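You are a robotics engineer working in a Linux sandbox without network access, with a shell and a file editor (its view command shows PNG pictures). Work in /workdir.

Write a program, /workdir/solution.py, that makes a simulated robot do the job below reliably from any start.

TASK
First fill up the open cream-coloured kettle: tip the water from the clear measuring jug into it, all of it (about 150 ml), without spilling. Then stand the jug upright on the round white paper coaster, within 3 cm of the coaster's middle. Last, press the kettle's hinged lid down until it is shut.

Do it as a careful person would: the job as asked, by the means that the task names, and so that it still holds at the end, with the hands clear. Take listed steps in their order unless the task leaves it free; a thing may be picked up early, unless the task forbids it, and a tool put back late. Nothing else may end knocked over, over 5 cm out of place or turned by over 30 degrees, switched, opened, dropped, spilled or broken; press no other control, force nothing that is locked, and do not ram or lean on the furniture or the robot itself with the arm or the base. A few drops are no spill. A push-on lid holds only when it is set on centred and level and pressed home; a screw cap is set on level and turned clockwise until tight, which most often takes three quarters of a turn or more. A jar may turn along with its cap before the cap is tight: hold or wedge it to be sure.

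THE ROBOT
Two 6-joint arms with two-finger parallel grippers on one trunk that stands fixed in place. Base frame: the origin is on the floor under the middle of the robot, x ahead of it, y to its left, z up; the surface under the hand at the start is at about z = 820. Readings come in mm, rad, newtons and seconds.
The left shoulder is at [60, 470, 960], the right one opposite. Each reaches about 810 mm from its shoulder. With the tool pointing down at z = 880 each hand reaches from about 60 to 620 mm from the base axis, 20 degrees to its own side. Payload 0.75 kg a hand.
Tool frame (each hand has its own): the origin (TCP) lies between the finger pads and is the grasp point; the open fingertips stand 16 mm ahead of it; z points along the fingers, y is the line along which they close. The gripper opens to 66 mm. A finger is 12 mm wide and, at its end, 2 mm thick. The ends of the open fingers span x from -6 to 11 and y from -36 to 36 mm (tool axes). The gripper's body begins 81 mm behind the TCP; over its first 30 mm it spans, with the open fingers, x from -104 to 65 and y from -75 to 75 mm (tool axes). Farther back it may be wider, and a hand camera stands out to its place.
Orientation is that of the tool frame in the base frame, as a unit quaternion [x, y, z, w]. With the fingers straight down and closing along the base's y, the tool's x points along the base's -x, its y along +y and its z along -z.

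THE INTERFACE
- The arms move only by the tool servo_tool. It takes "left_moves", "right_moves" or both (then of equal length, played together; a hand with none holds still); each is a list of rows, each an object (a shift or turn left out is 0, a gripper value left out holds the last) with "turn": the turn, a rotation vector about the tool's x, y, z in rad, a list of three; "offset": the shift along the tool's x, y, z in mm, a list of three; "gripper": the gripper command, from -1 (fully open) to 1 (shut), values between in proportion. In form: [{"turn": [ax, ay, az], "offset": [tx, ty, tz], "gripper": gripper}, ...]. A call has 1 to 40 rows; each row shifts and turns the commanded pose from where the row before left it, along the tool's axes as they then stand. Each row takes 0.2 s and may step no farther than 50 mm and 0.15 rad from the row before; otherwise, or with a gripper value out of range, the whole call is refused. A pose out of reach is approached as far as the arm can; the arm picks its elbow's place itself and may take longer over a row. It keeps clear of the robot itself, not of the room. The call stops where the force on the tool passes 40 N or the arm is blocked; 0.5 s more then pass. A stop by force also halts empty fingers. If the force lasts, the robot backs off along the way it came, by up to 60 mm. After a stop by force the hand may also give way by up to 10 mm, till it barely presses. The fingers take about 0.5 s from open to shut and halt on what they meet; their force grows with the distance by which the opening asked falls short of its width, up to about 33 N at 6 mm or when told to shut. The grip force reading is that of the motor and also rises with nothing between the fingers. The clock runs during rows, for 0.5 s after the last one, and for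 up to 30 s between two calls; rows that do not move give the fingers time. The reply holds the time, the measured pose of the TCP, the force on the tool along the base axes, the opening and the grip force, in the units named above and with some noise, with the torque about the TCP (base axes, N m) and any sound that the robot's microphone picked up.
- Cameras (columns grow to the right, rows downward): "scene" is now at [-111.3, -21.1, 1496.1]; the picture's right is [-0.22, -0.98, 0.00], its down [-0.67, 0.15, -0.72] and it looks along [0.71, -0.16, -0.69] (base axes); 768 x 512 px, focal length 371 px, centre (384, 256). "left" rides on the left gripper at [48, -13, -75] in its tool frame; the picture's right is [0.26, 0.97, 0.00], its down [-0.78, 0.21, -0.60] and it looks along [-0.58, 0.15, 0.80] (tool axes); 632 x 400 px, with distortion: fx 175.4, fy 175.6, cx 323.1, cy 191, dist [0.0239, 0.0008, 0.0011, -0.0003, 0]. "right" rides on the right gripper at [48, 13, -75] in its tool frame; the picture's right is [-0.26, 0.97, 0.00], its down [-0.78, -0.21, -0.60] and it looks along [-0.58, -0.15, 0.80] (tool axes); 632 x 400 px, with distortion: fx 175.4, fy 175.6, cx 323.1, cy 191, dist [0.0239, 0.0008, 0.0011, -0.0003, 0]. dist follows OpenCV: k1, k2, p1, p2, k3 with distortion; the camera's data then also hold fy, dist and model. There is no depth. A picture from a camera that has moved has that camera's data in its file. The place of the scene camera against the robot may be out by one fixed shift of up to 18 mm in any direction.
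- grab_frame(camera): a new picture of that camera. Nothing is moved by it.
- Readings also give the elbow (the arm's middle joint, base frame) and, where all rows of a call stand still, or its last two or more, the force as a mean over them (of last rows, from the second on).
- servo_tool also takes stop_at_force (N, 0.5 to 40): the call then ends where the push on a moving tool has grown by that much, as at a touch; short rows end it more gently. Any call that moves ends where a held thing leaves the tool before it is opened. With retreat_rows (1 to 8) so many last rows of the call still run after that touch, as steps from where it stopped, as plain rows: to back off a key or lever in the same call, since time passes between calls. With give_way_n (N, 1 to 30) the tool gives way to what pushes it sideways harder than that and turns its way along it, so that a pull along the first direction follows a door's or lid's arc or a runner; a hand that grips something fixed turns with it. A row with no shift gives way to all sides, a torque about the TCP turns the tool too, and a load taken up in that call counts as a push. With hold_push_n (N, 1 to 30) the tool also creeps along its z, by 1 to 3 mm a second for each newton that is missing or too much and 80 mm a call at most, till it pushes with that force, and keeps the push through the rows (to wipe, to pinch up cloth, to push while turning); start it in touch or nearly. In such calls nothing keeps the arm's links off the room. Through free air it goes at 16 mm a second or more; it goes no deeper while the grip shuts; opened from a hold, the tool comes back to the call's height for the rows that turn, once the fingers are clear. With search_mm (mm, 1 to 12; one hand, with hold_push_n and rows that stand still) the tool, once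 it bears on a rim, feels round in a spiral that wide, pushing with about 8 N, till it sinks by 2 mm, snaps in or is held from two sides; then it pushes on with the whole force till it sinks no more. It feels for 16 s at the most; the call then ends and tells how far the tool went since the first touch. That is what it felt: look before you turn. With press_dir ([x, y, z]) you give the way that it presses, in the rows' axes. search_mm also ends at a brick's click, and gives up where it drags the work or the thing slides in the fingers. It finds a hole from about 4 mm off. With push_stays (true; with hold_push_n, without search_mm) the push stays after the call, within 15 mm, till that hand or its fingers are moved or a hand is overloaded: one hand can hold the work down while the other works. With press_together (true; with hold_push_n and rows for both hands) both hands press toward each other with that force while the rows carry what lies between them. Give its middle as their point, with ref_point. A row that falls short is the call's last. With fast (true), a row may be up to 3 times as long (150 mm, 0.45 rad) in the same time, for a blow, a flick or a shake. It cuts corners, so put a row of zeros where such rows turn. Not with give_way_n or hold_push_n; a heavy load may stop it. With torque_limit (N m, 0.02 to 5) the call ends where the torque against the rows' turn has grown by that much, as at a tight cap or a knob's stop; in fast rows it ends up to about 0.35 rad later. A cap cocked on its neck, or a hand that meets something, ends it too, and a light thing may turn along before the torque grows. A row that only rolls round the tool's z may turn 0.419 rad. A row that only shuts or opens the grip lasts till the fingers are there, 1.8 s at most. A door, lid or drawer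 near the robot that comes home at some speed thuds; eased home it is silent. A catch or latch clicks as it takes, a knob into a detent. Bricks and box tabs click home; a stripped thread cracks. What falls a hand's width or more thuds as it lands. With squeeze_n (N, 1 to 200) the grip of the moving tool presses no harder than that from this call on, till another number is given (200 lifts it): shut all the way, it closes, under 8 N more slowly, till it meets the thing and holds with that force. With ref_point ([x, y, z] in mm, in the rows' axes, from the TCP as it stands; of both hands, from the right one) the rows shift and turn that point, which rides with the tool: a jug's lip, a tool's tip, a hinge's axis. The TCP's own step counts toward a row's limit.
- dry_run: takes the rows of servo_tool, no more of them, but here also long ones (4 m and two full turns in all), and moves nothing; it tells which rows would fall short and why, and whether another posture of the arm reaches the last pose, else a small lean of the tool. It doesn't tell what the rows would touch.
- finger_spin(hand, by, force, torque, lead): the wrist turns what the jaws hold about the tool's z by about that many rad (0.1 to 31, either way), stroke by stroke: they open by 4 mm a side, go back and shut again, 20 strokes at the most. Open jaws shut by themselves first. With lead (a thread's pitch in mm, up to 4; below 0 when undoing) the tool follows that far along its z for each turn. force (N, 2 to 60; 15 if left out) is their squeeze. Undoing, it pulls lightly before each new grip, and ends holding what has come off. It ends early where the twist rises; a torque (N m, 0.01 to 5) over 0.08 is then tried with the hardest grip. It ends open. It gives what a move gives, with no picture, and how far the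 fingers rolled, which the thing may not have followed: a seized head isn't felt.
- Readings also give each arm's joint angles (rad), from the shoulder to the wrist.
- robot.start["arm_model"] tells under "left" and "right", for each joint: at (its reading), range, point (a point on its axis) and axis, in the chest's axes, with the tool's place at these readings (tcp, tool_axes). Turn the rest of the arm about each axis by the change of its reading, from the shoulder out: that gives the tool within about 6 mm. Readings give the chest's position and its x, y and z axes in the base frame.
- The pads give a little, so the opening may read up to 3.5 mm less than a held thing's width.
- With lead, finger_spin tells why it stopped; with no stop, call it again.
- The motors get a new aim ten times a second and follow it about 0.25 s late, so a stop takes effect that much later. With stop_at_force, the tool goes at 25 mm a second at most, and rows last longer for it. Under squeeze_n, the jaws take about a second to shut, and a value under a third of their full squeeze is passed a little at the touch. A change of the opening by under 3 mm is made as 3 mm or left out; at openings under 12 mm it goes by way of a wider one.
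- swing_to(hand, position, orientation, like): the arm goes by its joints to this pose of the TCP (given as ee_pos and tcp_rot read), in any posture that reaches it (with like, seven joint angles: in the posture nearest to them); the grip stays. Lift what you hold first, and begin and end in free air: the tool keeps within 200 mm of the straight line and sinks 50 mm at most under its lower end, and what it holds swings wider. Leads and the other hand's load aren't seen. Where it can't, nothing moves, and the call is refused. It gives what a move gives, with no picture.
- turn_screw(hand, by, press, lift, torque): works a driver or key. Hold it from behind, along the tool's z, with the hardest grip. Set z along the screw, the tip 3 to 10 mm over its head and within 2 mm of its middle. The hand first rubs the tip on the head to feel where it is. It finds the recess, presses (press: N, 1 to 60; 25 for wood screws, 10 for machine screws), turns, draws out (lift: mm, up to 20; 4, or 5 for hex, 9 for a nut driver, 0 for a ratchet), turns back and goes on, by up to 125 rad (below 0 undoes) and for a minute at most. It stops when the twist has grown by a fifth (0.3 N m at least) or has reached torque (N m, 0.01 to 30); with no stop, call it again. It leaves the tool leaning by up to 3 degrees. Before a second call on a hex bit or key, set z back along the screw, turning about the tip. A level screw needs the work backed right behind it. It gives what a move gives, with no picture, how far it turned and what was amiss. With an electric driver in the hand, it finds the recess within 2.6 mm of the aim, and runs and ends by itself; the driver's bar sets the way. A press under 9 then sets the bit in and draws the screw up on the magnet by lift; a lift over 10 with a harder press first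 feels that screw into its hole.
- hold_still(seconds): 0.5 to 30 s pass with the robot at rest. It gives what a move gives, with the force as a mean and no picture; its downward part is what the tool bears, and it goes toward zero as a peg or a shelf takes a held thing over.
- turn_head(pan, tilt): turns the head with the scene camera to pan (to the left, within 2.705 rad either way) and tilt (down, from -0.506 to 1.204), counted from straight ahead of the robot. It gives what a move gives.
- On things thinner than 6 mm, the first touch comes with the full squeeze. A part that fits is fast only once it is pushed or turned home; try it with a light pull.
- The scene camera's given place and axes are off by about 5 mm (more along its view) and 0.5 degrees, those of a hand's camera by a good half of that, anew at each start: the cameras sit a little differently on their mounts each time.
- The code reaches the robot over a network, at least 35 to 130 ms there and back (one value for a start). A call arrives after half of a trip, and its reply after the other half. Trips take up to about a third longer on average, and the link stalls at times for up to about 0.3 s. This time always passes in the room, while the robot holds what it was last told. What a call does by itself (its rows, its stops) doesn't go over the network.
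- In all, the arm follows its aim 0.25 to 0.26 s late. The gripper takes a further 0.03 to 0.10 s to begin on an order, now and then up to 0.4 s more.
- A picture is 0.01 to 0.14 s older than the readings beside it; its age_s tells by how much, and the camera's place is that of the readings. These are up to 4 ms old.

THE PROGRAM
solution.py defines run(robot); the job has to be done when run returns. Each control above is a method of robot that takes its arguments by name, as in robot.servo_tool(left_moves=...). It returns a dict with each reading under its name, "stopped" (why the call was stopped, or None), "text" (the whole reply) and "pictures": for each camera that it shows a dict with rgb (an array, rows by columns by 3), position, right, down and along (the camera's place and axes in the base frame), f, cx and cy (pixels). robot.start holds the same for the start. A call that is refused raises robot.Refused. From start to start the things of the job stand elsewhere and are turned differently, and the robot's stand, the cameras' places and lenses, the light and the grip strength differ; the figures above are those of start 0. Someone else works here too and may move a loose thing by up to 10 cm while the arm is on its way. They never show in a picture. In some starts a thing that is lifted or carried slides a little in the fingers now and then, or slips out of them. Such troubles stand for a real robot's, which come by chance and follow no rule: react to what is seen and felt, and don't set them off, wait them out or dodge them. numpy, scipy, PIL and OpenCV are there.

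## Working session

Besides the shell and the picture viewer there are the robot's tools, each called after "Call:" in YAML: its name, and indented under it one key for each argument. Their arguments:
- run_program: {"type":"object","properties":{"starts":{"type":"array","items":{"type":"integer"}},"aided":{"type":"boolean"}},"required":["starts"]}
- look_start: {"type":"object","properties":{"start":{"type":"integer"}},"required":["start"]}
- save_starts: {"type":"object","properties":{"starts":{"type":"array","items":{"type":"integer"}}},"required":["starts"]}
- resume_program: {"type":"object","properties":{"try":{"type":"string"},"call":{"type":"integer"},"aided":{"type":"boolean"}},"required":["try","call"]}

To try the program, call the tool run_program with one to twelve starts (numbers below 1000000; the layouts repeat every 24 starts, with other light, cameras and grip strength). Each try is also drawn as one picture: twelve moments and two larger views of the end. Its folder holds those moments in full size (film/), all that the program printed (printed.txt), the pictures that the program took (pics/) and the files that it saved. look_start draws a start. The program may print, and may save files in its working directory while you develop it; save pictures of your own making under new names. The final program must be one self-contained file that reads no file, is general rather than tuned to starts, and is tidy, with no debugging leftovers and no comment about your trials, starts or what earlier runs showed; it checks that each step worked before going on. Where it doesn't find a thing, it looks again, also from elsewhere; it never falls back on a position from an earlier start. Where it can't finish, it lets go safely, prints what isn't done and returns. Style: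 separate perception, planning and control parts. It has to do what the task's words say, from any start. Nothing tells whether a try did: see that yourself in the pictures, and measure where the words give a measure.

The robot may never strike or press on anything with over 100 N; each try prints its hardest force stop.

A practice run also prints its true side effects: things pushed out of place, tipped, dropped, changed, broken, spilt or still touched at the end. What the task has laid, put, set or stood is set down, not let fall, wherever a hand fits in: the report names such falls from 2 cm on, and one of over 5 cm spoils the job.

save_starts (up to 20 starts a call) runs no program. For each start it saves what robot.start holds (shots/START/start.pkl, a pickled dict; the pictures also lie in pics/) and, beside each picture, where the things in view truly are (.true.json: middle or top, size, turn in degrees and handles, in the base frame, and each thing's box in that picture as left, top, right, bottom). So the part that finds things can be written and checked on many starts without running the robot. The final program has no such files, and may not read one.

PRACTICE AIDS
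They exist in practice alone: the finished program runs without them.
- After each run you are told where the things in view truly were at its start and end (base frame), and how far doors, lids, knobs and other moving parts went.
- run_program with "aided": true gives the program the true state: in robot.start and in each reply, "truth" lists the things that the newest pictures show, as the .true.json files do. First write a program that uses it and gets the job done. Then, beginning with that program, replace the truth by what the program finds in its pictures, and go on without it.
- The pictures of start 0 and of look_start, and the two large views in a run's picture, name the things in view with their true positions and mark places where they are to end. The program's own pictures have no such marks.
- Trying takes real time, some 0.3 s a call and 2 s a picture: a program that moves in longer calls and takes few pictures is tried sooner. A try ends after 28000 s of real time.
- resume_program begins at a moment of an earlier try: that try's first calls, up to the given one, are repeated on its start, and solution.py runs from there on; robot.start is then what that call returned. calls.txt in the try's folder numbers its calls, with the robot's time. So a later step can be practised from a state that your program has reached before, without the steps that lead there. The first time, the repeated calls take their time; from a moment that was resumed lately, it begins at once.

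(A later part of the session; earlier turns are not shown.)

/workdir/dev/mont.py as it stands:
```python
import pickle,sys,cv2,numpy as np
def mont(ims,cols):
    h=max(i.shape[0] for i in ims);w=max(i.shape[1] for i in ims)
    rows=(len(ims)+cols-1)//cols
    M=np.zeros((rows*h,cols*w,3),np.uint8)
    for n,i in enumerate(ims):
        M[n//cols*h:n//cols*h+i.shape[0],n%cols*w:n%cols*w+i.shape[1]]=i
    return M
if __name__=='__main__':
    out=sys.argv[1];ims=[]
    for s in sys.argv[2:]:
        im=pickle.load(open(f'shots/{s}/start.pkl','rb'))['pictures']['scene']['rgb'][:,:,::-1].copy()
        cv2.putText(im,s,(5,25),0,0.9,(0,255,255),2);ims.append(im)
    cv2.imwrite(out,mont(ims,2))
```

View /workdir/dev/m1.png

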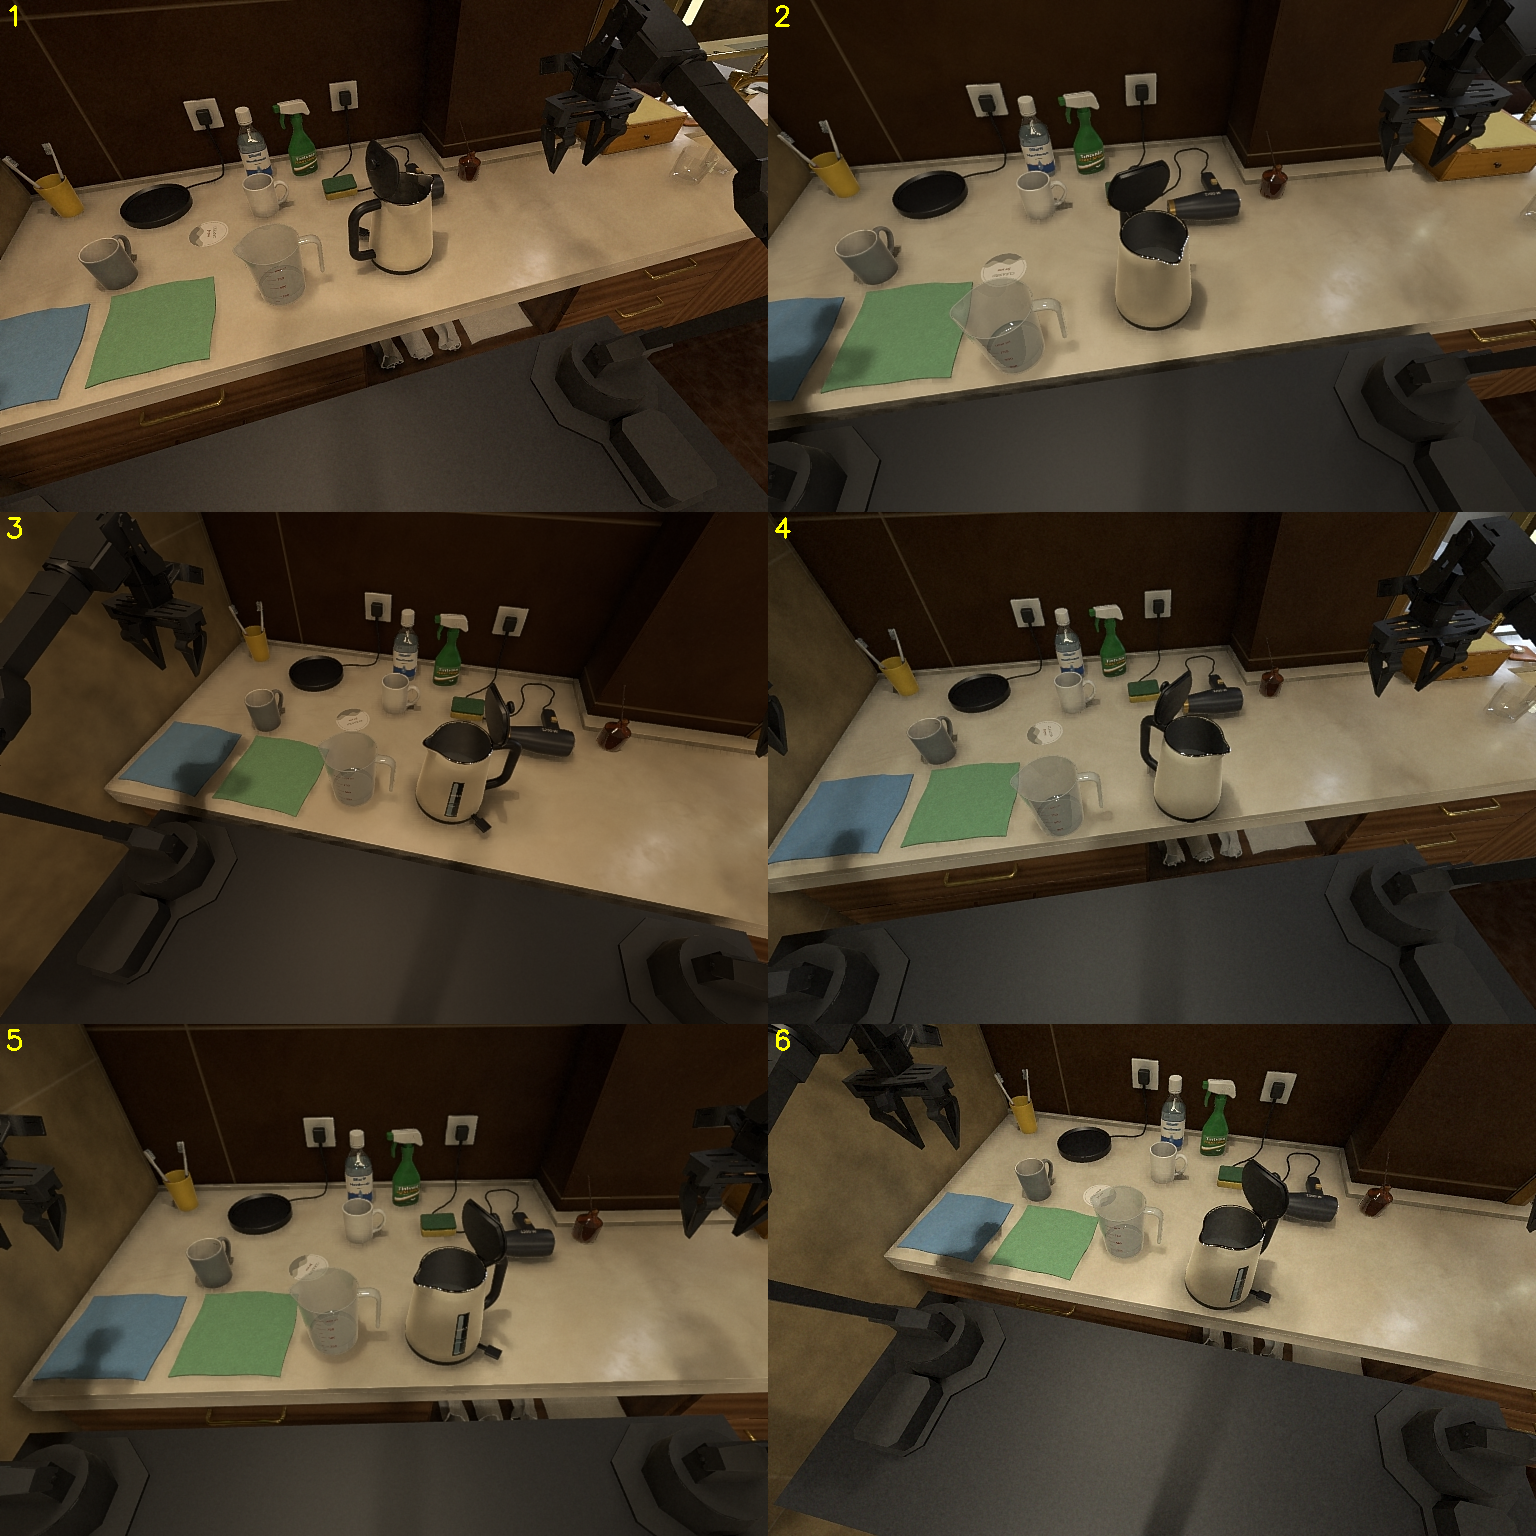

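View /workdir/dev/m2.png

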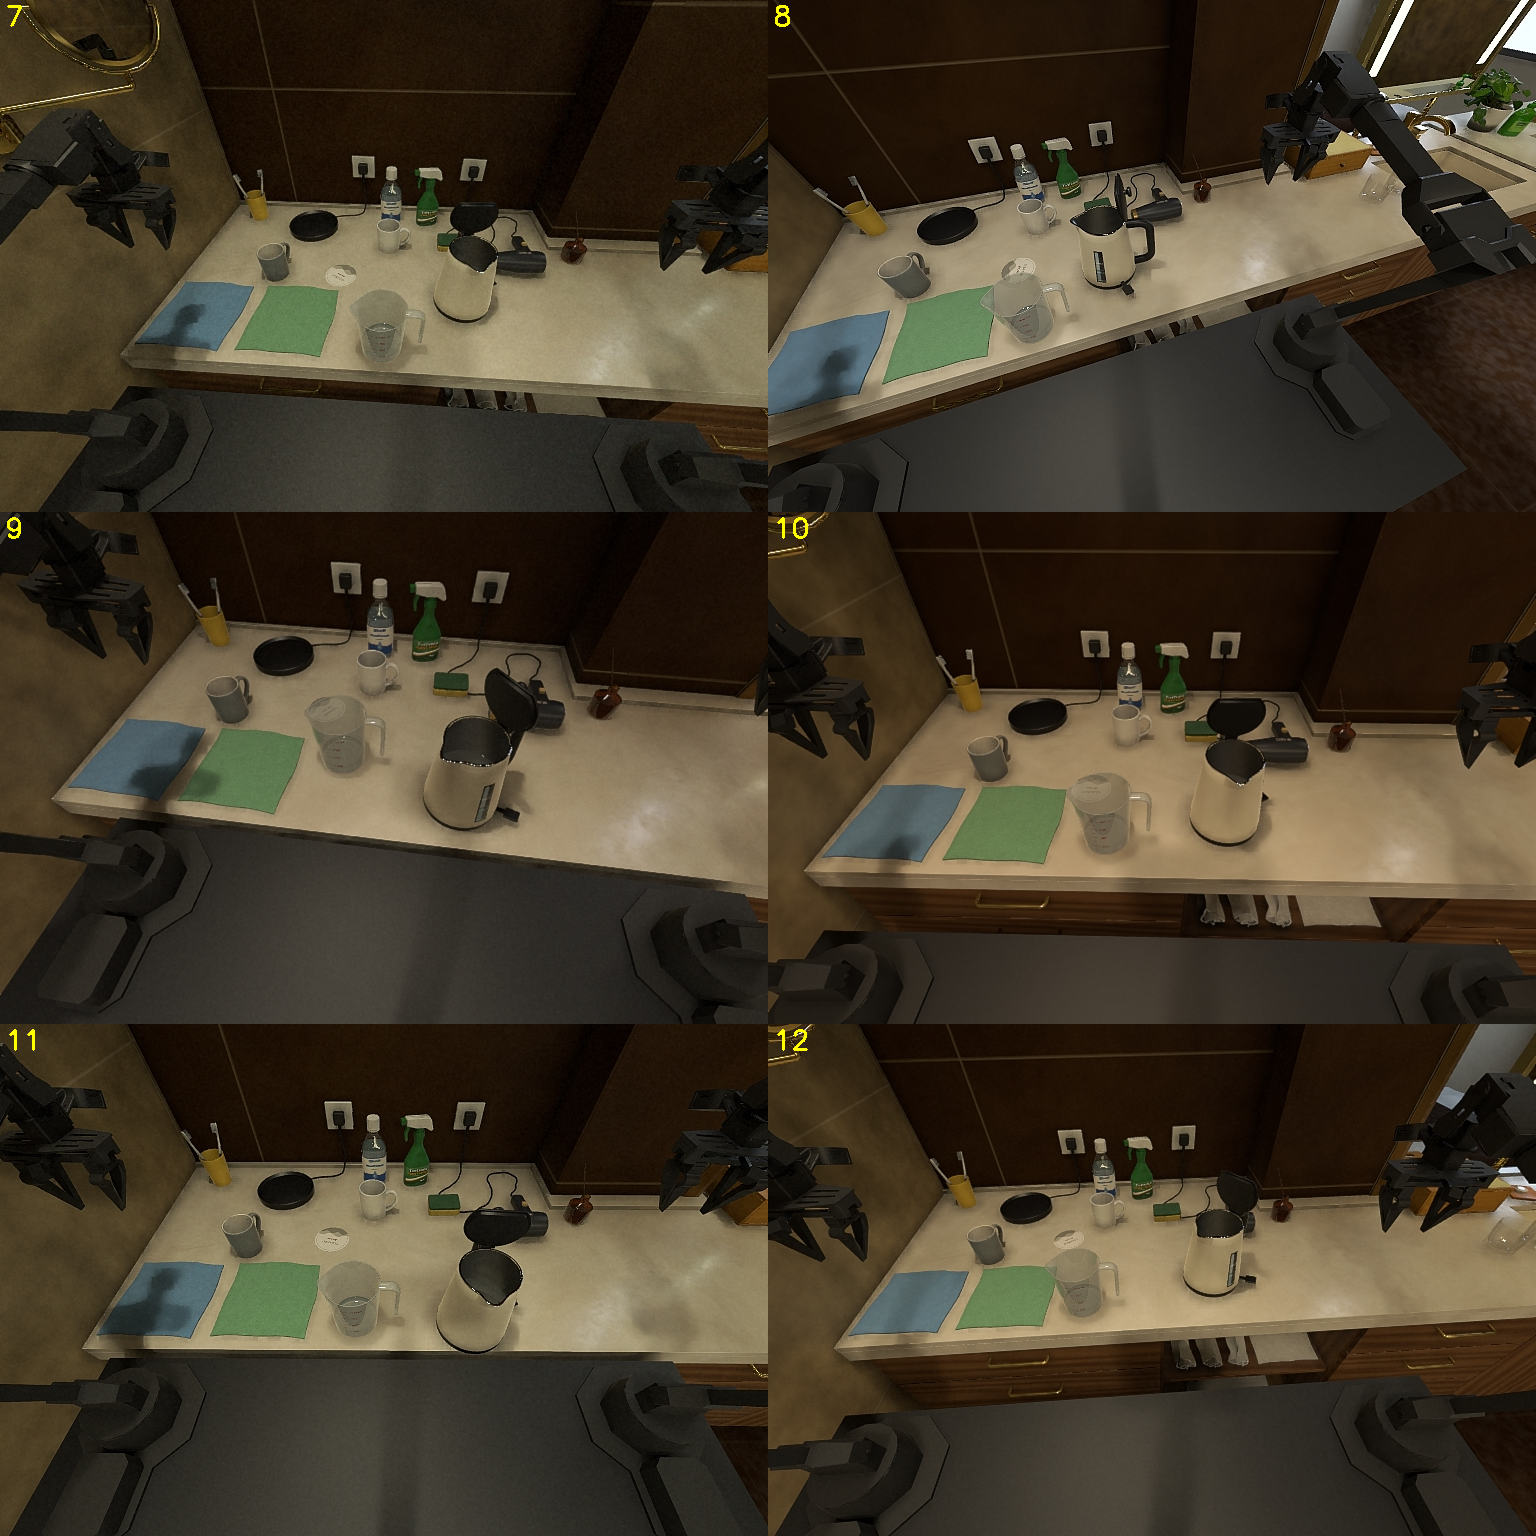

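```bash
cd /workdir; cat > dev/crop.py <<'E'
import pickle,sys,cv2,numpy as np,json
from mont import mont
out=sys.argv[1];name=sys.argv[2];R=int(sys.argv[3]);Z=int(sys.argv[4]);ims=[]
for s in sys.argv[5:]:
    im=pickle.load(open(f'shots/{s}/start.pkl','rb'))['pictures']['scene']['rgb'][:,:,::-1].copy()
    t={x['name']:x for x in json.load(open(f'shots/{s}/pics/000_scene.true.json'))['things']}[name]
    b=t['box'];cx=(b[0]+b[2])//2;cy=(b[1]+b[3])//2-(20 if name=='kettle' else 0)
    c=cv2.getRectSubPix(im,(2*R,2*R),(cx,cy));c=cv2.resize(c,None,fx=Z,fy=Z,interpolation=cv2.INTER_CUBIC)
    c=np.clip(c*1.3,0,255).astype(np.uint8)
    cv2.putText(c,s,(5,25),0,0.9,(0,255,255),2);ims.append(c)
cv2.imwrite(out,mont(ims,3))
E
python3 dev/crop.py dev/m1.png "measuring jug" 65 4 0 2 5 11 17 22;python3 dev/crop.py dev/m2.png "kettle" 90 3 1 3 13 14 19 23
```

```text
(no output)
```

View /workdir/dev/m1.png

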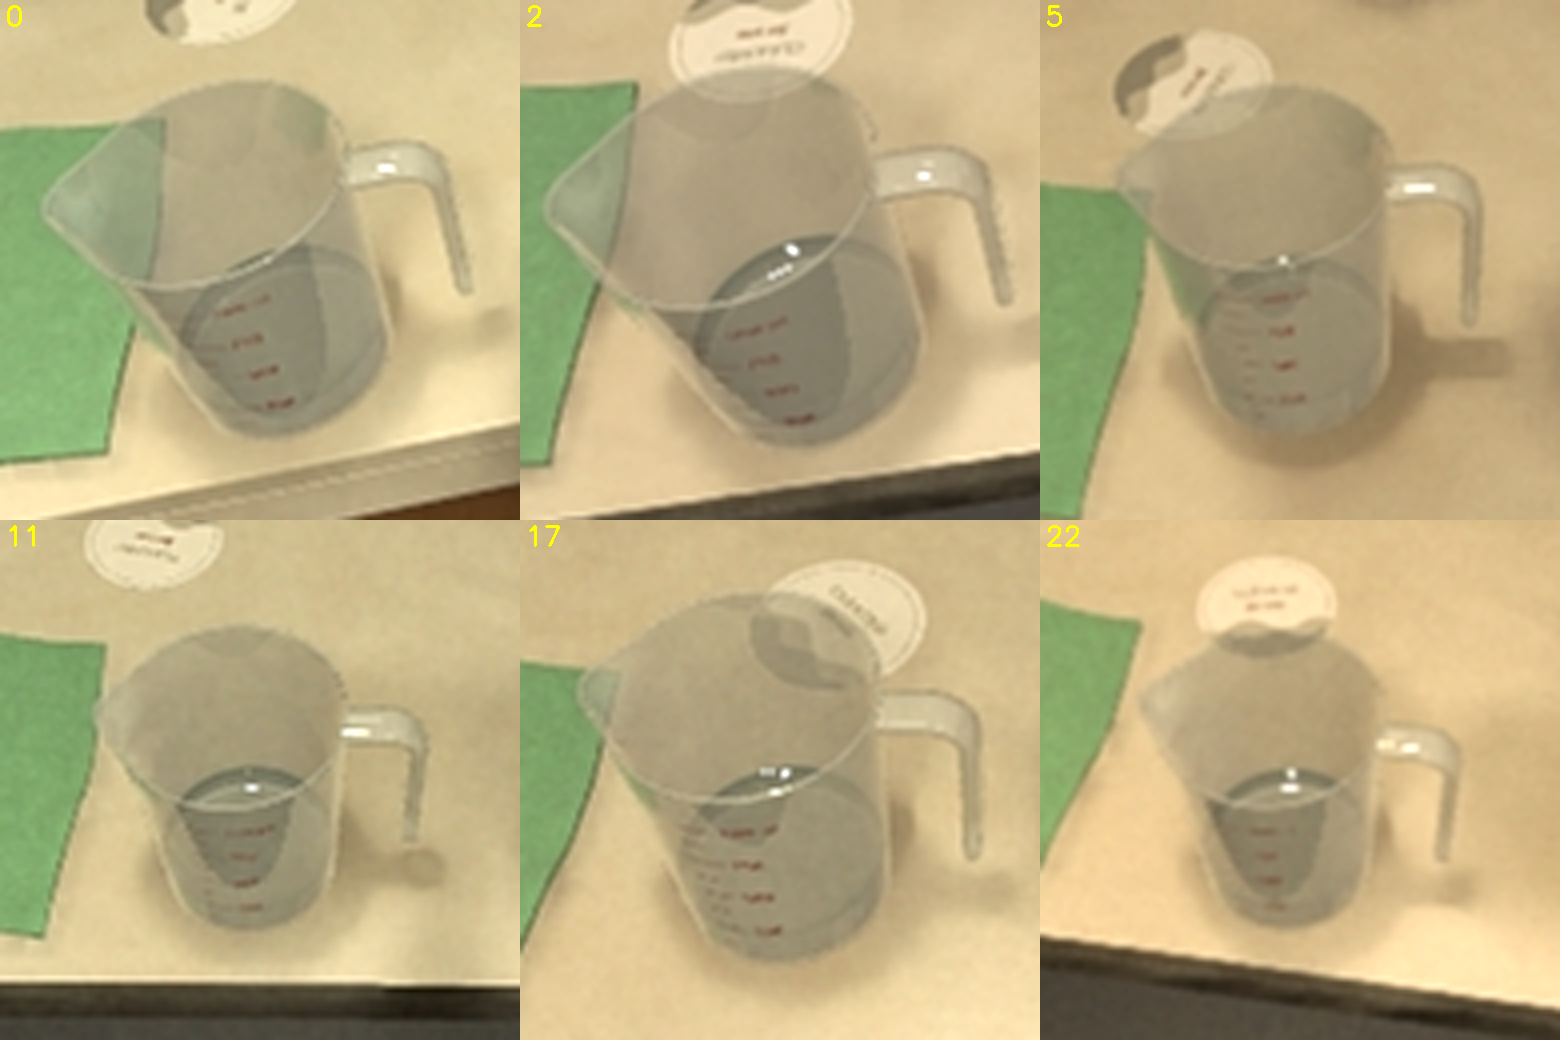

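View /workdir/dev/m2.png

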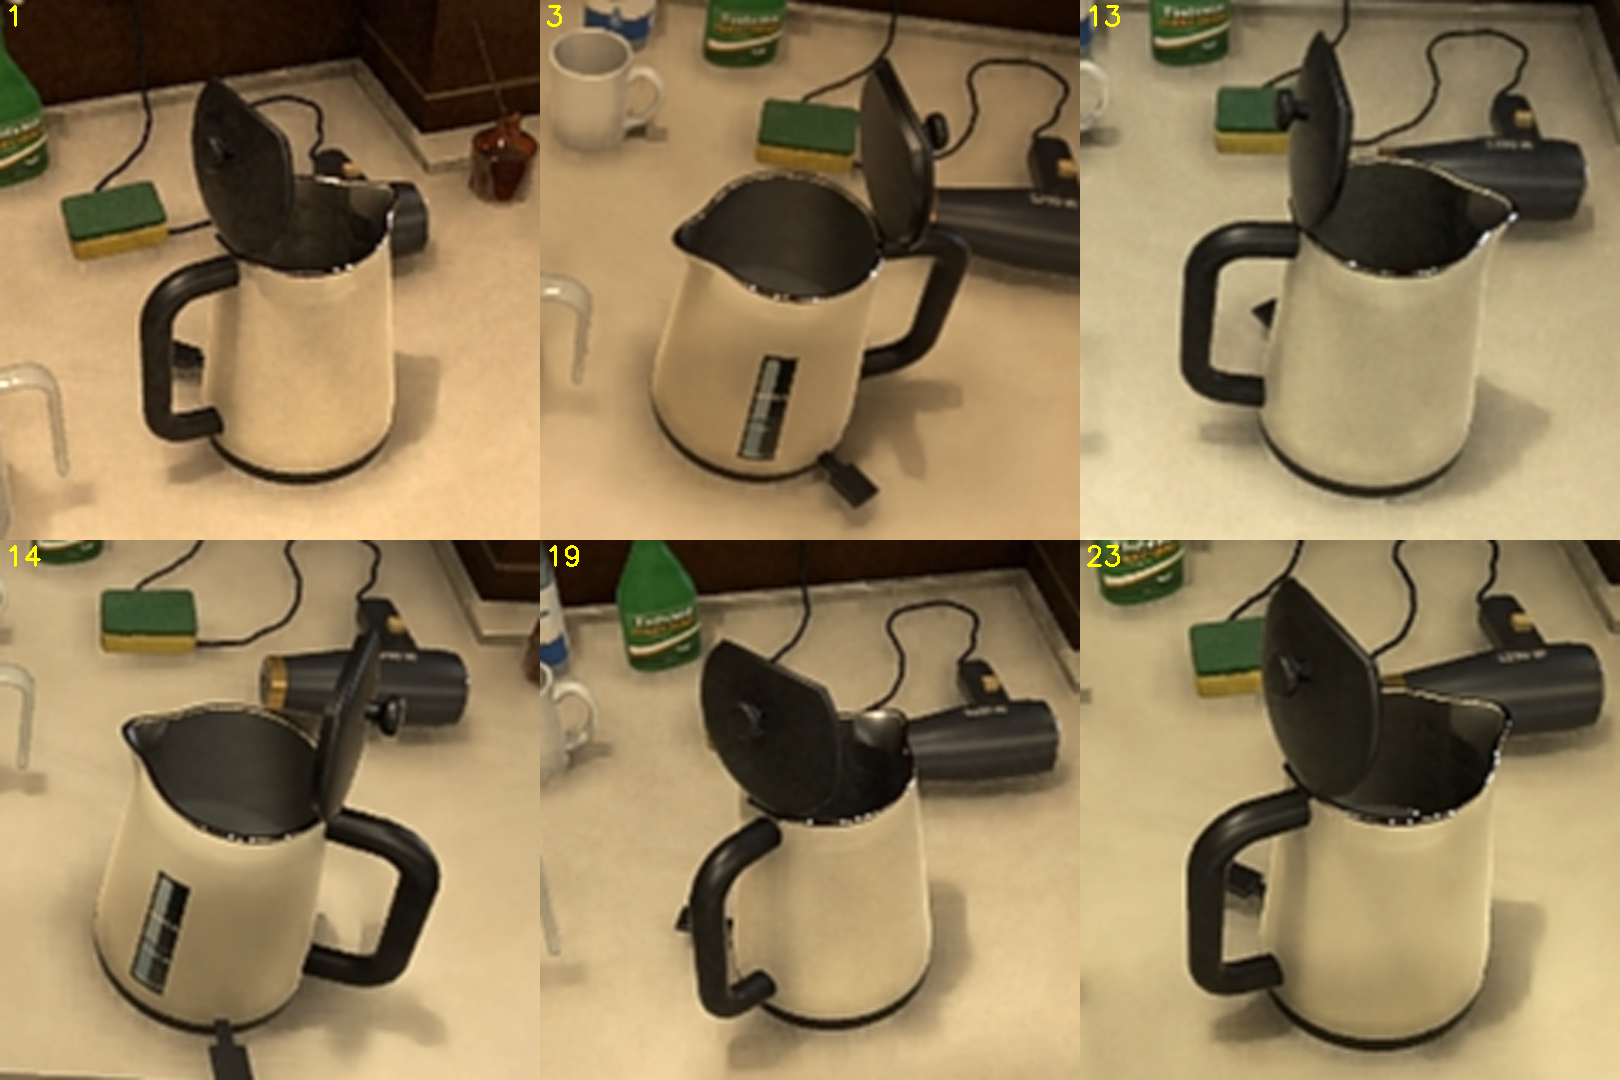

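```bash
cd /workdir; cat > dev/xlib.py <<'E'
import numpy as np, pickle, time
from scipy.spatial.transform import Rotation as Rot
def unit(v):
    v=np.asarray(v,float); return v/np.linalg.norm(v)
def frame(z,y):
    z=unit(z); y=np.asarray(y,float); y=unit(y-z*(y@z)); return np.column_stack([np.cross(y,z),y,z])
def aim(az,dip,roll=0):
    az,dip,roll=np.radians([az,dip,roll])
    z=[np.cos(az)*np.cos(dip),np.sin(az)*np.cos(dip),-np.sin(dip)]
    return frame(z,[-np.sin(az),np.cos(az),0])@Rot.from_rotvec([0,0,roll]).as_matrix()
class X:
    def __init__(s,robot):
        s.r=robot; s.last=robot.start; s.log=[]; s.cmd={h:s.pose(h) for h in('left','right')}
    def pose(s,h): return np.array(s.last[h+'_ee_pos'],float),Rot.from_quat(s.last[h+'_tcp_rot']).as_matrix()
    def call(s,name,tag='',**k):
        d=getattr(s.r,name)(**k)
        if 'left_ee_pos' in d: s.last=d
        s.log.append((name,tag,k,d)); return d
    def rows(s,h,poses,grip=None,step=30,turn=0.1):
        p,R=s.cmd[h]; out=[]
        for p1,R1 in poses:
            rv=Rot.from_matrix(R.T@R1).as_rotvec(); d=np.asarray(p1)-p
            n=int(max(1,np.ceil(np.linalg.norm(d)/step),np.ceil(np.linalg.norm(rv)/turn)))
            for i in range(n):
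                row={'offset':list(map(float,R.T@d/n)),'turn':list(map(float,rv/n))}
                if grip is not None: row['gripper']=grip
                out.append(row); R=R@Rot.from_rotvec(rv/n).as_matrix()
            p=np.asarray(p1,float)
        return out,(p,R)
    def go(s,h,poses,grip=None,step=30,turn=0.1,tag='',**k):
        rows,end=s.rows(h,poses,grip,step,turn)
        for i in range(0,len(rows),40):
            d=s.call('servo_tool',tag,**{h+'_moves':rows[i:i+40]},**k)
            if d['stopped']: print('STOP',d['stopped']); break
        s.cmd[h]=end if not d['stopped'] else s.pose(h)
        s.report(h,tag,end); return d
    def report(s,h,tag,end=None):
        p,R=s.pose(h); end=end or s.cmd[h]; d=s.last
        print(tag,h,'t',d['clock'],'p',p.round(1),'err',(p-end[0]).round(1),np.degrees(Rot.from_matrix(R@end[1].T).as_rotvec()).round(1),'F',d[h+'_contact_force'],'w',d[h+'_grip_width'],d[h+'_finger_force'],'q',np.round(d[h+'_joint angles'],2),list(d.get('pictures',{})))
    def look(s,c,tag=''): return s.call('grab_frame',tag,camera=c)
    def truth(s,name):
        for n,t,k,d in s.log[::-1]+[(0,0,0,s.r.start)]:
            for x in (d.get('truth') or []):
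                if x['name']==name: return x
    def save(s,n='log.pkl'): pickle.dump([('start','',{},s.r.start)]+s.log,open(n,'wb'))
E
cat > dev/e1.py <<'E'
def run(robot):
    x=X(robot)
    print(type(robot.start['truth']), str(robot.start['truth'])[:300])
    try:
        d=x.go('left',[([330,300,1130],aim(0,90))],tag='a'); print(d['text']); print(d.keys())
        for i in range(3): x.go('left',[x.cmd['left']],tag='still')
        x.go('left',[([370,200,1080],aim(0,90))],tag='b'); d=x.look('left'); print(d['text'][:600]); print(d.keys())
        x.look('scene')
        x.go('left',[([370,144,1040],aim(-45,90))],tag='c'); x.look('left')
        x.go('left',[([370,100,1020],aim(-90,90))],tag='d'); x.look('left')
        x.go('left',[([370,100,1100],aim(-90,90)),([300,470,1158],aim(0,90))],tag='home')
        x.go('right',[([250,-200,1158],aim(30,60)),([230,20,1030],aim(10,30))],tag='e'); x.look('right'); x.look('scene')
        x.go('right',[([280,44,940],aim(0,15))],tag='f'); x.look('right'); x.look('scene')
        x.go('right',[([320,44,920],aim(0,15))],tag='g'); x.look('right'); x.look('scene')
        d=x.call('dry_run',right_moves=[{'offset':[0,0,500]}]); print(d['text'])
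        d=x.call('turn_head',pan=0.1,tilt=0.9); print(d['text'], list(d['pictures']))
    finally:
        x.save()
E
cat dev/xlib.py dev/e1.py > solution.py
```

```text
(no output)
```

Call:
run_program:
  starts: [0]
  aided: true

```text
start 0: the program ran to its end; ended at 23 s after 23 calls; force stops 0; side effects: none; picture: runs/003_start0/film.png
truly, at the start (base frame, mm): measuring jug middle [370.0, 144.0, 892.0], turned -90.0 degrees; kettle middle [475.0, -147.0, 918.0], turned 11.0 degrees; right coaster top [661.0, 212.0, 820.0], turned -172.0 degrees; kettle lid middle [496.0, -143.0, 1076.0], turned to 81.8 degrees (shut 0.0, open 82.0); cleaning cloth middle [447.0, 348.0, 823.0], its own corners [[337.0, 463.0, 823.0], [331.0, 245.0, 823.0], [551.0, 238.0, 823.0], [557.0, 456.0, 823.0]], 100% lying open; mirror cloth middle [447.0, 608.0, 823.0], its own corners [[337.0, 723.0, 823.0], [330.0, 506.0, 823.0], [550.0, 498.0, 823.0], [557.0, 715.0, 823.0]], 100% lying open; mug middle [630.0, 440.0, 867.0], turned -20.0 degrees
truly, at the end (base frame, mm): measuring jug middle [370.0, 144.0, 892.0], turned -90.0 degrees; kettle middle [475.0, -147.0, 918.0], turned 11.0 degrees; right coaster top [661.0, 212.0, 820.0], turned -172.0 degrees; kettle lid middle [496.0, -143.0, 1076.0], turned to 81.8 degrees (shut 0.0, open 82.0); cleaning cloth middle [447.0, 348.0, 823.0], its own corners [[337.0, 463.0, 823.0], [331.0, 245.0, 823.0], [551.0, 238.0, 823.0], [557.0, 456.0, 823.0]], 100% lying open; mirror cloth middle [447.0, 608.0, 823.0], its own corners [[337.0, 723.0, 823.0], [330.0, 506.0, 823.0], [550.0, 498.0, 823.0], [557.0, 715.0, 823.0]], 100% lying open; paper coaster middle [661.0, 212.0, 820.0], turned 167.0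 degrees; mug middle [630.0, 440.0, 867.0], turned -20.0 degrees
truly, parts that move: kettle lid turns from 0 (shut) to 82 (open) degrees: 81.8 at the start, 81.8 to 81.8 on the way, 81.8 at the end
-2.1  1.7  0.6] [0.3 0.5 0.1] F [-8.5, 7.2, -6.9] w 66.1 0.0 q [ 0.56 -0.11  0.    1.46  0.    1.8   0.56] []
still left t 3.3 p [ 328.1  301.6 1130.7] err [-1.9  1.6  0.7] [0.2 0.3 0.1] F [-8.3, 5.9, -6.9] w 66.1 0.1 q [ 0.56 -0.11  0.    1.46  0.    1.8   0.56] []
still left t 4.0 p [ 328.2  301.5 1130.8] err [-1.8  1.5  0.8] [0.2 0.3 0.1] F [-7.7, 5.9, -6.1] w 66.1 0.1 q [ 0.56 -0.11  0.    1.46  0.    1.8   0.56] []
b left t 5.4 p [ 368.4  203.2 1077.4] err [-1.6  3.2 -2.6] [0.7 0.5 0. ] F [-13.0, 11.6, -8.1] w 66.1 0.1 q [ 0.71  0.18  0.    1.28 -0.    1.7   0.71] []
taken
dict_keys(['stopped', 'text', 'taken', 'truth', 'pictures'])
c left t 7.7 p [ 370.4  147.1 1038.5] err [ 0.4  3.1 -1.5] [0.9 0.4 0.3] F [-13.4, 14.2, -6.6] w 66.1 0.1 q [ 0.81  0.32  0.    1.21 -0.    1.63  0.03] []
d left t 9.9 p [ 370.5  102.6 1018.3] err [ 0.5  2.6 -1.7] [ 0.9 -0.2  0.3] F [-15.9, 18.6, -9.5] w 66.1 0.1 q [ 0.87  0.45  0.    1.08 -0.01  1.63 -0.69] []
home left t 14.3 p [ 305.6  469.1 1154. ] err [ 5.6 -0.9 -4. ] [ 0.2  0.5 -0.5] F [9.2, -1.6, 4.3] w 66.1 0.0 q [ 0.01 -0.32  0.    1.59 -0.    1.89 -0.  ] []
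e right t 18.6 p [ 230.7   15.9 1024.3] err [ 0.7 -4.1 -5.7] [-1.  0.  0.] F [1.7, -16.8, -1.9] w 66.1 0.0 q [ 1.57  0.4   0.    1.48 -1.1   1.28  1.74] []
f right t 20.1 p [278.2  41.8 934.8] err [-1.8 -2.2 -5.2] [-1.2  0.1  0.6] F [-0.3, -18.9, 3.1] w 66.1 0.0 q [ 1.52  0.77  0.    1.32 -1.36  1.4   2.04] []
g right t 21.2 p [318.   39.5 916.7] err [-2.  -4.5 -3.3] [-1.2 -0.2 -0.1] F [-3.8, -19.3, 4.6] w 66.1 0.0 q [ 1.44  0.81  0.    1.3  -1.41  1.34  2.06] []
right hand would fall short: row 1 (row 1: joint 2 at its end (1 is at the shoulder); short by 275.0 mm and 0.0 rad; no clear posture reaches the last pose from here)
clock: 22.6
left_ee_pos: [303.8, 470.3, 1154.5]
left_tcp_rot: [0.001, 1.0, 0.002, -0.005]
left_contact_force: [8.1, -0.1, 3.4]
left_torque: [0.09, -0.18, 0.05]
left_grip_width: 66.1
left_finger_force: 0.1
left_joint angles: [0.002, -0.326, 0.0, 1.59, -0.003, 1.89, -0.002]
left_elbow: [20.1, 469.8, 1262.9]
right_ee_pos: [318.4, 40.0, 916.5]
right_tcp_rot: [-0.007, 0.791, -0.008, 0.611]
right_contact_force: [-3.5, -16.8, 4.1]
right_torque: [-0.1, -0.07, -0.38]
right_grip_width: 66.1
right_finger_force: 0.1
right_joint angles: [1.443, 0.813, 0.0, 1.302, -1.408, 1.337, 2.059]
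right_elbow: [93.0, -212.9, 1123.1]
chest position: [0.0, 0.0, 960.0]
chest axes: [[1.0, 0.0, 0.0], [0.0, 1.0, 0.0], [0.0, 0.0, 1.0]]
head pan, tilt: [0.099, 0.901] []
```

```bash
cd /workdir; ls runs/003_start0 runs/003_start0/*/; head -30 runs/003_start0/printed.txt | cut -c1-250; cat runs/003_start0/calls.txt | cut -c1-150 | head; cd runs/003_start0/pics; python3 -c "
import sys;sys.path.insert(0,'/workdir/dev')
from mont import mont
import cv2,glob
f=sorted(glob.glob('*_left.png'))[1:]+sorted(glob.glob('*_right.png'))[1:]
print(f)
cv2.imwrite('/workdir/dev/m1.png',mont([cv2.imread(x) for x in f],2))"
```

```text
runs/003_start0:
calls.txt
film
film.png
log.pkl
pics
printed.txt
solution.py

runs/003_start0/film/:
00_0s.png
01_5s.png
02_5s.png
03_6s.png
04_14s.png
05_14s.png
06_19s.png
07_19s.png
08_20s.png
09_21s.png
10_21s.png
11_23s.png

runs/003_start0/pics/:
000_left.json
000_left.png
000_right.json
000_right.png
000_scene.json
000_scene.png
007_left.json
007_left.png
008_scene.json
008_scene.png
010_left.json
010_left.png
012_left.json
012_left.png
016_right.json
016_right.png
017_scene.json
017_scene.png
019_right.json
019_right.png
020_scene.json
020_scene.png
022_right.json
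022_right.png
023_scene.json
023_scene.png
<class 'list'> [{'name': 'measuring jug', 'centre': [370.0, 144.0, 892.0], 'size': [173.0, 120.0, 145.0], 'yaw': -90.0, 'tilt': 0, 'foot_top_z': [820.0, 965.0], 'handles': [[370.0, 64.0, 900.0]]}, {'name': 'kettle', 'centre': [475.0, -147.0, 918.0], 
a left t 1.8 p [ 327.4  302.8 1130.6] err [-2.6  2.8  0.6] [0.3 0.5 0.1] F [-10.7, 6.9, -9.1] w 66.1 0.0 q [ 0.56 -0.12  0.    1.47  0.    1.8   0.56] []
clock: 1.8
left_ee_pos: [327.4, 302.8, 1130.6]
left_tcp_rot: [-0.001, 1.0, 0.003, -0.004]
left_contact_force: [-10.7, 6.9, -9.1]
left_torque: [0.13, 0.42, -0.04]
left_grip_width: 66.1
left_finger_force: 0.0
left_joint angles: [0.557, -0.115, 0.0, 1.466, 0.002, 1.803, 0.559]
left_elbow: [81.2, 457.0, 1264.8]
right_ee_pos: [300.2, -469.9, 1158.7]
right_tcp_rot: [0.001, 1.0, -0.001, -0.003]
right_contact_force: [-0.8, -1.8, -1.9]
right_torque: [0.09, -0.35, 0.05]
right_grip_width: 66.1
right_finger_force: 0.1
right_joint angles: [0.002, -0.337, 0.0, 1.583, -0.002, 1.901, 0.002]
right_elbow: [16.8, -470.0, 1263.0]
left joints allow a turn about the tool's z of: [3.491, -2.443]
chest position: [0.0, 0.0, 960.0]
chest axes: [[1.0, 0.0, 0.0], [0.0, 1.0, 0.0], [0.0, 0.0, 1.0]]
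head pan, tilt: [-0.218, 0.763]
dict_keys(['stopped', 'text', 'clock', 'left_ee_pos', 'left_tcp_rot', 'left_contact_force', 'left_torque', 'left_grip_width', 'left_finger_force', 'left_joint angles', 'left_elbow', 'right_ee_pos', 'right_tcp_rot', 'right_contact_force', 'right_torqu
still left t 2.5 p [ 327.9  301.7 1130.6] err [-2.1  1.7  0.6] [0.3 0.5 0.1] F [-8.5, 7.2, -6.9] w 66.1 0.0 q [ 0.56 -0.11  0.    1.46  0.    1.8   0.56] []
still left t 3.3 p [ 328.1  301.6 1130.7] err [-1.9  1.6  0.7] [0.2 0.3 0.1] F [-8.3, 5.9, -6.9] w 66.1 0.1 q [ 0.56 -0.11  0.    1.46  0.    1.8   0.56] []
still left t 4.0 p [ 328.2  301.5 1130.8] err [-1.8  1.5  0.8] [0.2 0.3 0.1] F [-7.7, 5.9, -6.1] w 66.1 0.1 q [ 0.56 -0.11  0.    1.46  0.    1.8   0.56] []
b left t 5.4 p [ 368.4  203.2 1077.4] err [-1.6  3.2 -2.6] [0.7 0.5 0. ] F [-13.0, 11.6, -8.1] w 66.1 0.1 q [ 0.71  0.18  0.    1.28 -0.    1.7   0.71] []
taken
dict_keys(['stopped', 'text', 'taken', 'truth', 'pictures'])
1 1.8 s servo_tool
2 2.5 s servo_tool
3 3.3 s servo_tool
4 4.0 s servo_tool
5 5.4 s servo_tool
6 5.5 s grab_frame
7 5.5 s grab_frame
8 7.7 s servo_tool
9 7.7 s grab_frame
10 9.9 s servo_tool
['007_left.png', '010_left.png', '012_left.png', '016_right.png', '019_right.png', '022_right.png']
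```

View /workdir/dev/m1.png

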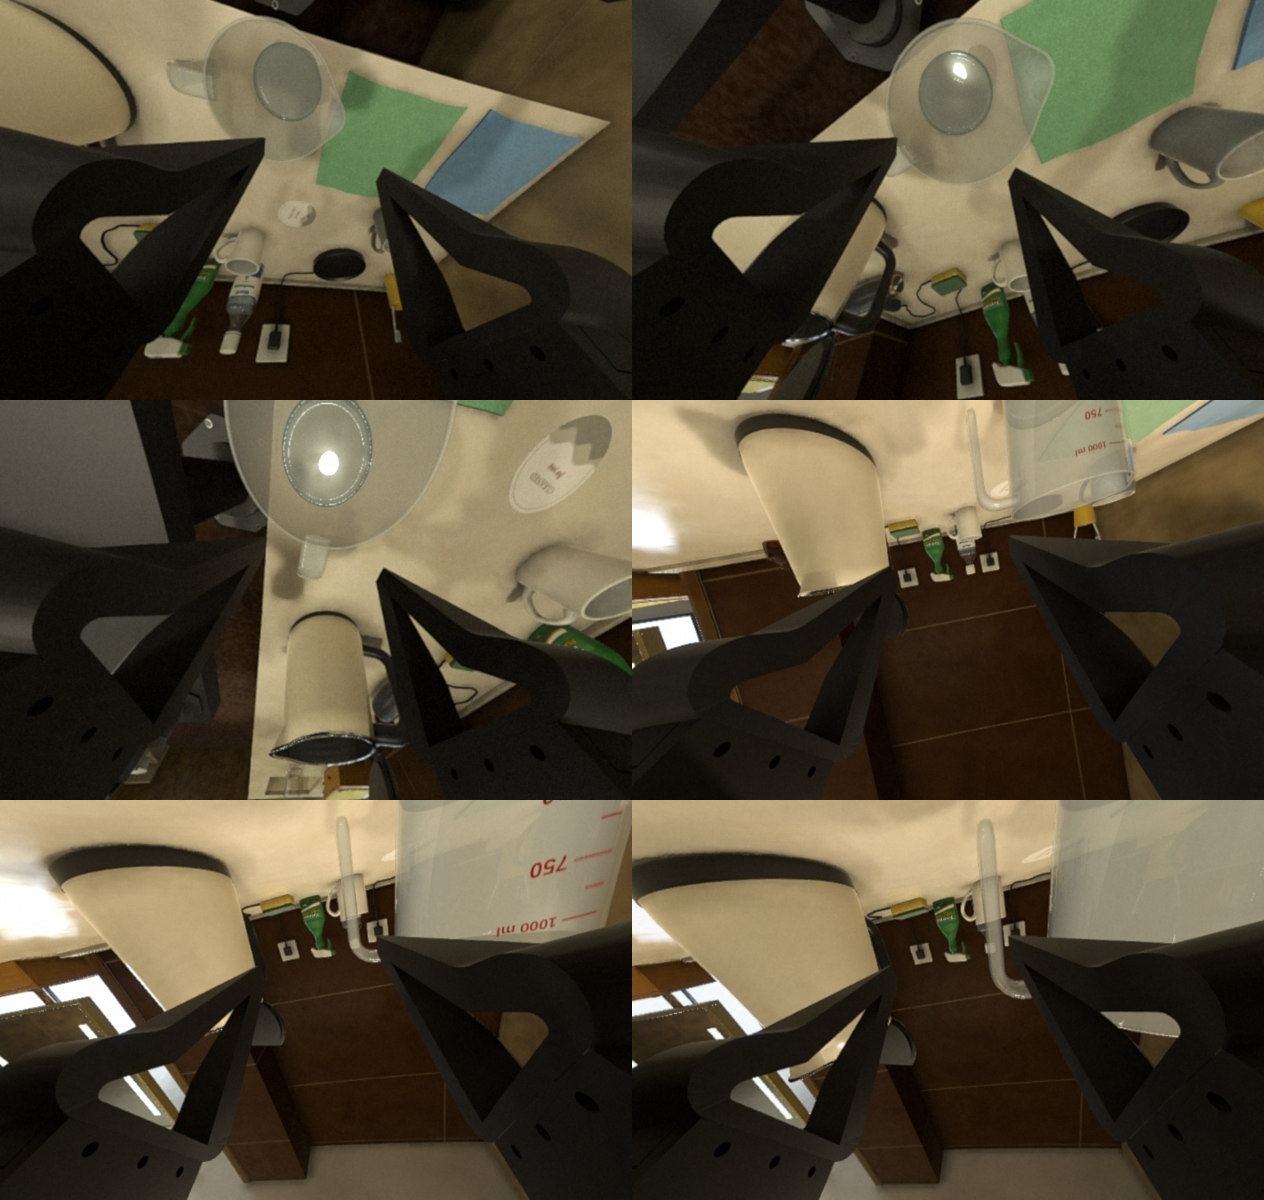

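```bash
cd /workdir; cat > dev/vis.py <<'E'
import numpy as np,cv2,pickle,json
from scipy.spatial.transform import Rotation as Rot
from mont import mont
def project(pic,P):
    P=np.asarray(P,float)-np.asarray(pic['position'])
    x=P@pic['right'];y=P@pic['down'];z=P@pic['along']
    z=np.maximum(z,1e-3);x=x/z;y=y/z
    if 'dist' in pic:
        k1,k2,p1,p2,k3=pic['dist'];r=x*x+y*y;g=1+k1*r+k2*r*r+k3*r**3
        x,y=x*g+2*p1*x*y+p2*(r+2*x*x),y*g+p1*(r+2*y*y)+2*p2*x*y
    return np.stack([pic['f']*x+pic['cx'],pic.get('fy',pic['f'])*y+pic['cy']],-1)
def ray(pic,uv):
    uv=np.asarray(uv,float).reshape(-1,1,2)
    K=np.array([[pic['f'],0,pic['cx']],[0,pic.get('fy',pic['f']),pic['cy']],[0,0,1]])
    n=cv2.undistortPoints(uv,K,np.asarray(pic.get('dist',np.zeros(5)),float))[:,0]
    return n[:,:1]*pic['right']+n[:,1:]*pic['down']+pic['along']
def onz(pic,uv,z):
    r=ray(pic,uv);p=np.asarray(pic['position']);return p+r*((z-p[2])/r[:,2:])
def load(s):
    d=pickle.load(open(f'/workdir/shots/{s}/start.pkl','rb'))
    T={}
    for c in('left','right','scene'):
        T.update({x['name']:x for x in json.load(open(f'/workdir/shots/{s}/pics/000_{c}.true.json'))['things']})
    return d,T
def Rz(a): return Rot.from_rotvec([0,0,a]).as_matrix()
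def circle(r,z,n=60,x=0):
    a=np.linspace(0,2*np.pi,n);return np.c_[x+r*np.cos(a),r*np.sin(a),np.full(n,z)]
def overlay(pic,curves,centre,R,Z,gain=1.3,dots=False):
    im=pic['rgb'][:,:,::-1];c=np.round(centre).astype(int)
    M=np.array([[Z,0,-(c[0]-R)*Z],[0,Z,-(c[1]-R)*Z]],float)
    o=cv2.warpAffine(np.ascontiguousarray(im),M,(2*R*Z,2*R*Z),flags=cv2.INTER_CUBIC);o=np.clip(o*gain,0,255).astype(np.uint8)
    for P in curves:
        uv=(project(pic,P)-0.5-(c-R))*Z
        uv=np.clip(uv,-1e4,1e4)
        if dots:
            for u in uv: cv2.circle(o,(int(u[0]),int(u[1])),1,(0,0,255),-1)
        else: cv2.polylines(o,[np.round(uv*8).astype(np.int32)],False,(0,0,255),1,cv2.LINE_AA,3)
    return o
E
cat > dev/t1.py <<'E'
from vis import *
# scene camera error from the boxes of the kettle, mug, cloths
for s in range(0,40,2):
    d,T=load(s);p=d['pictures']['scene']
    t={x['name']:x for x in json.load(open(f'/workdir/shots/{s}/pics/000_scene.true.json'))['things']}
    out=[]
    for n in('cleaning cloth',):
        uv=project(p,t[n]['corners']);out.append((np.array(t[n]['box'])-np.r_[uv.min(0),uv.max(0)]).round(1))
    print(s,out)
ims=[]
for s in (13,17,23,30,5,25):
    d,T=load(s);p=d['pictures']['scene'];k=T['kettle'];R=Rz(np.radians(k['yaw']));c=np.array([*k['centre'][:2],820])-R[:,0]*31.5
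    cur=[circle(78,0),circle(78,10),circle(60,196),np.array([[61.5,-30,199],[61.5,30,199]]),np.array([[125,0,60],[125,0,170]])]
    ims.append(overlay(p,[x@R.T+c for x in cur],project(p,c+[0,0,160]),100,3))
cv2.imwrite('/workdir/dev/m1.png',mont(ims,3))
E
cd dev; python3 t1.py
```

```text
0 [array([-7.6,  1.1, -4.3,  4.9])]
2 [array([ 0.9, -5.2,  1.6, -5.8])]
4 [array([ 1.8, -0.5,  3.4,  1. ])]
6 [array([-6.2, -2.9, -4.5, -0.5])]
8 [array([ 1.3, -5.6,  2.2, -6.6])]
10 [array([ 7.3, -6.8,  5.3, -6.4])]
12 [array([ 5.8, -5.2,  3.8, -4.4])]
14 [array([-0.7,  3.7,  1.2,  6.6])]
16 [array([ 2.7, -0.4,  3.3,  2. ])]
18 [array([-2.8, -3.4, -3.4, -3.3])]
20 [array([-3.7, -0.6, -3.6,  2.6])]
22 [array([ 3.9, -0.8,  3.6, -0.5])]
24 [array([-0.9,  1.6, -1.4,  3.9])]
26 [array([-6. , -2.1, -4.8, -1. ])]
28 [array([-5.8, -1. , -3.4,  0.7])]
30 [array([-1.3, -3.9, -1.3, -0.8])]
32 [array([ 2.1, -5.2,  0.8, -6. ])]
34 [array([-2.4, -4.7,  1. , -3.2])]
36 [array([-1.7, -1.2, -1. ,  1. ])]
38 [array([-8.3, -0.5, -5.2,  2.1])]
```

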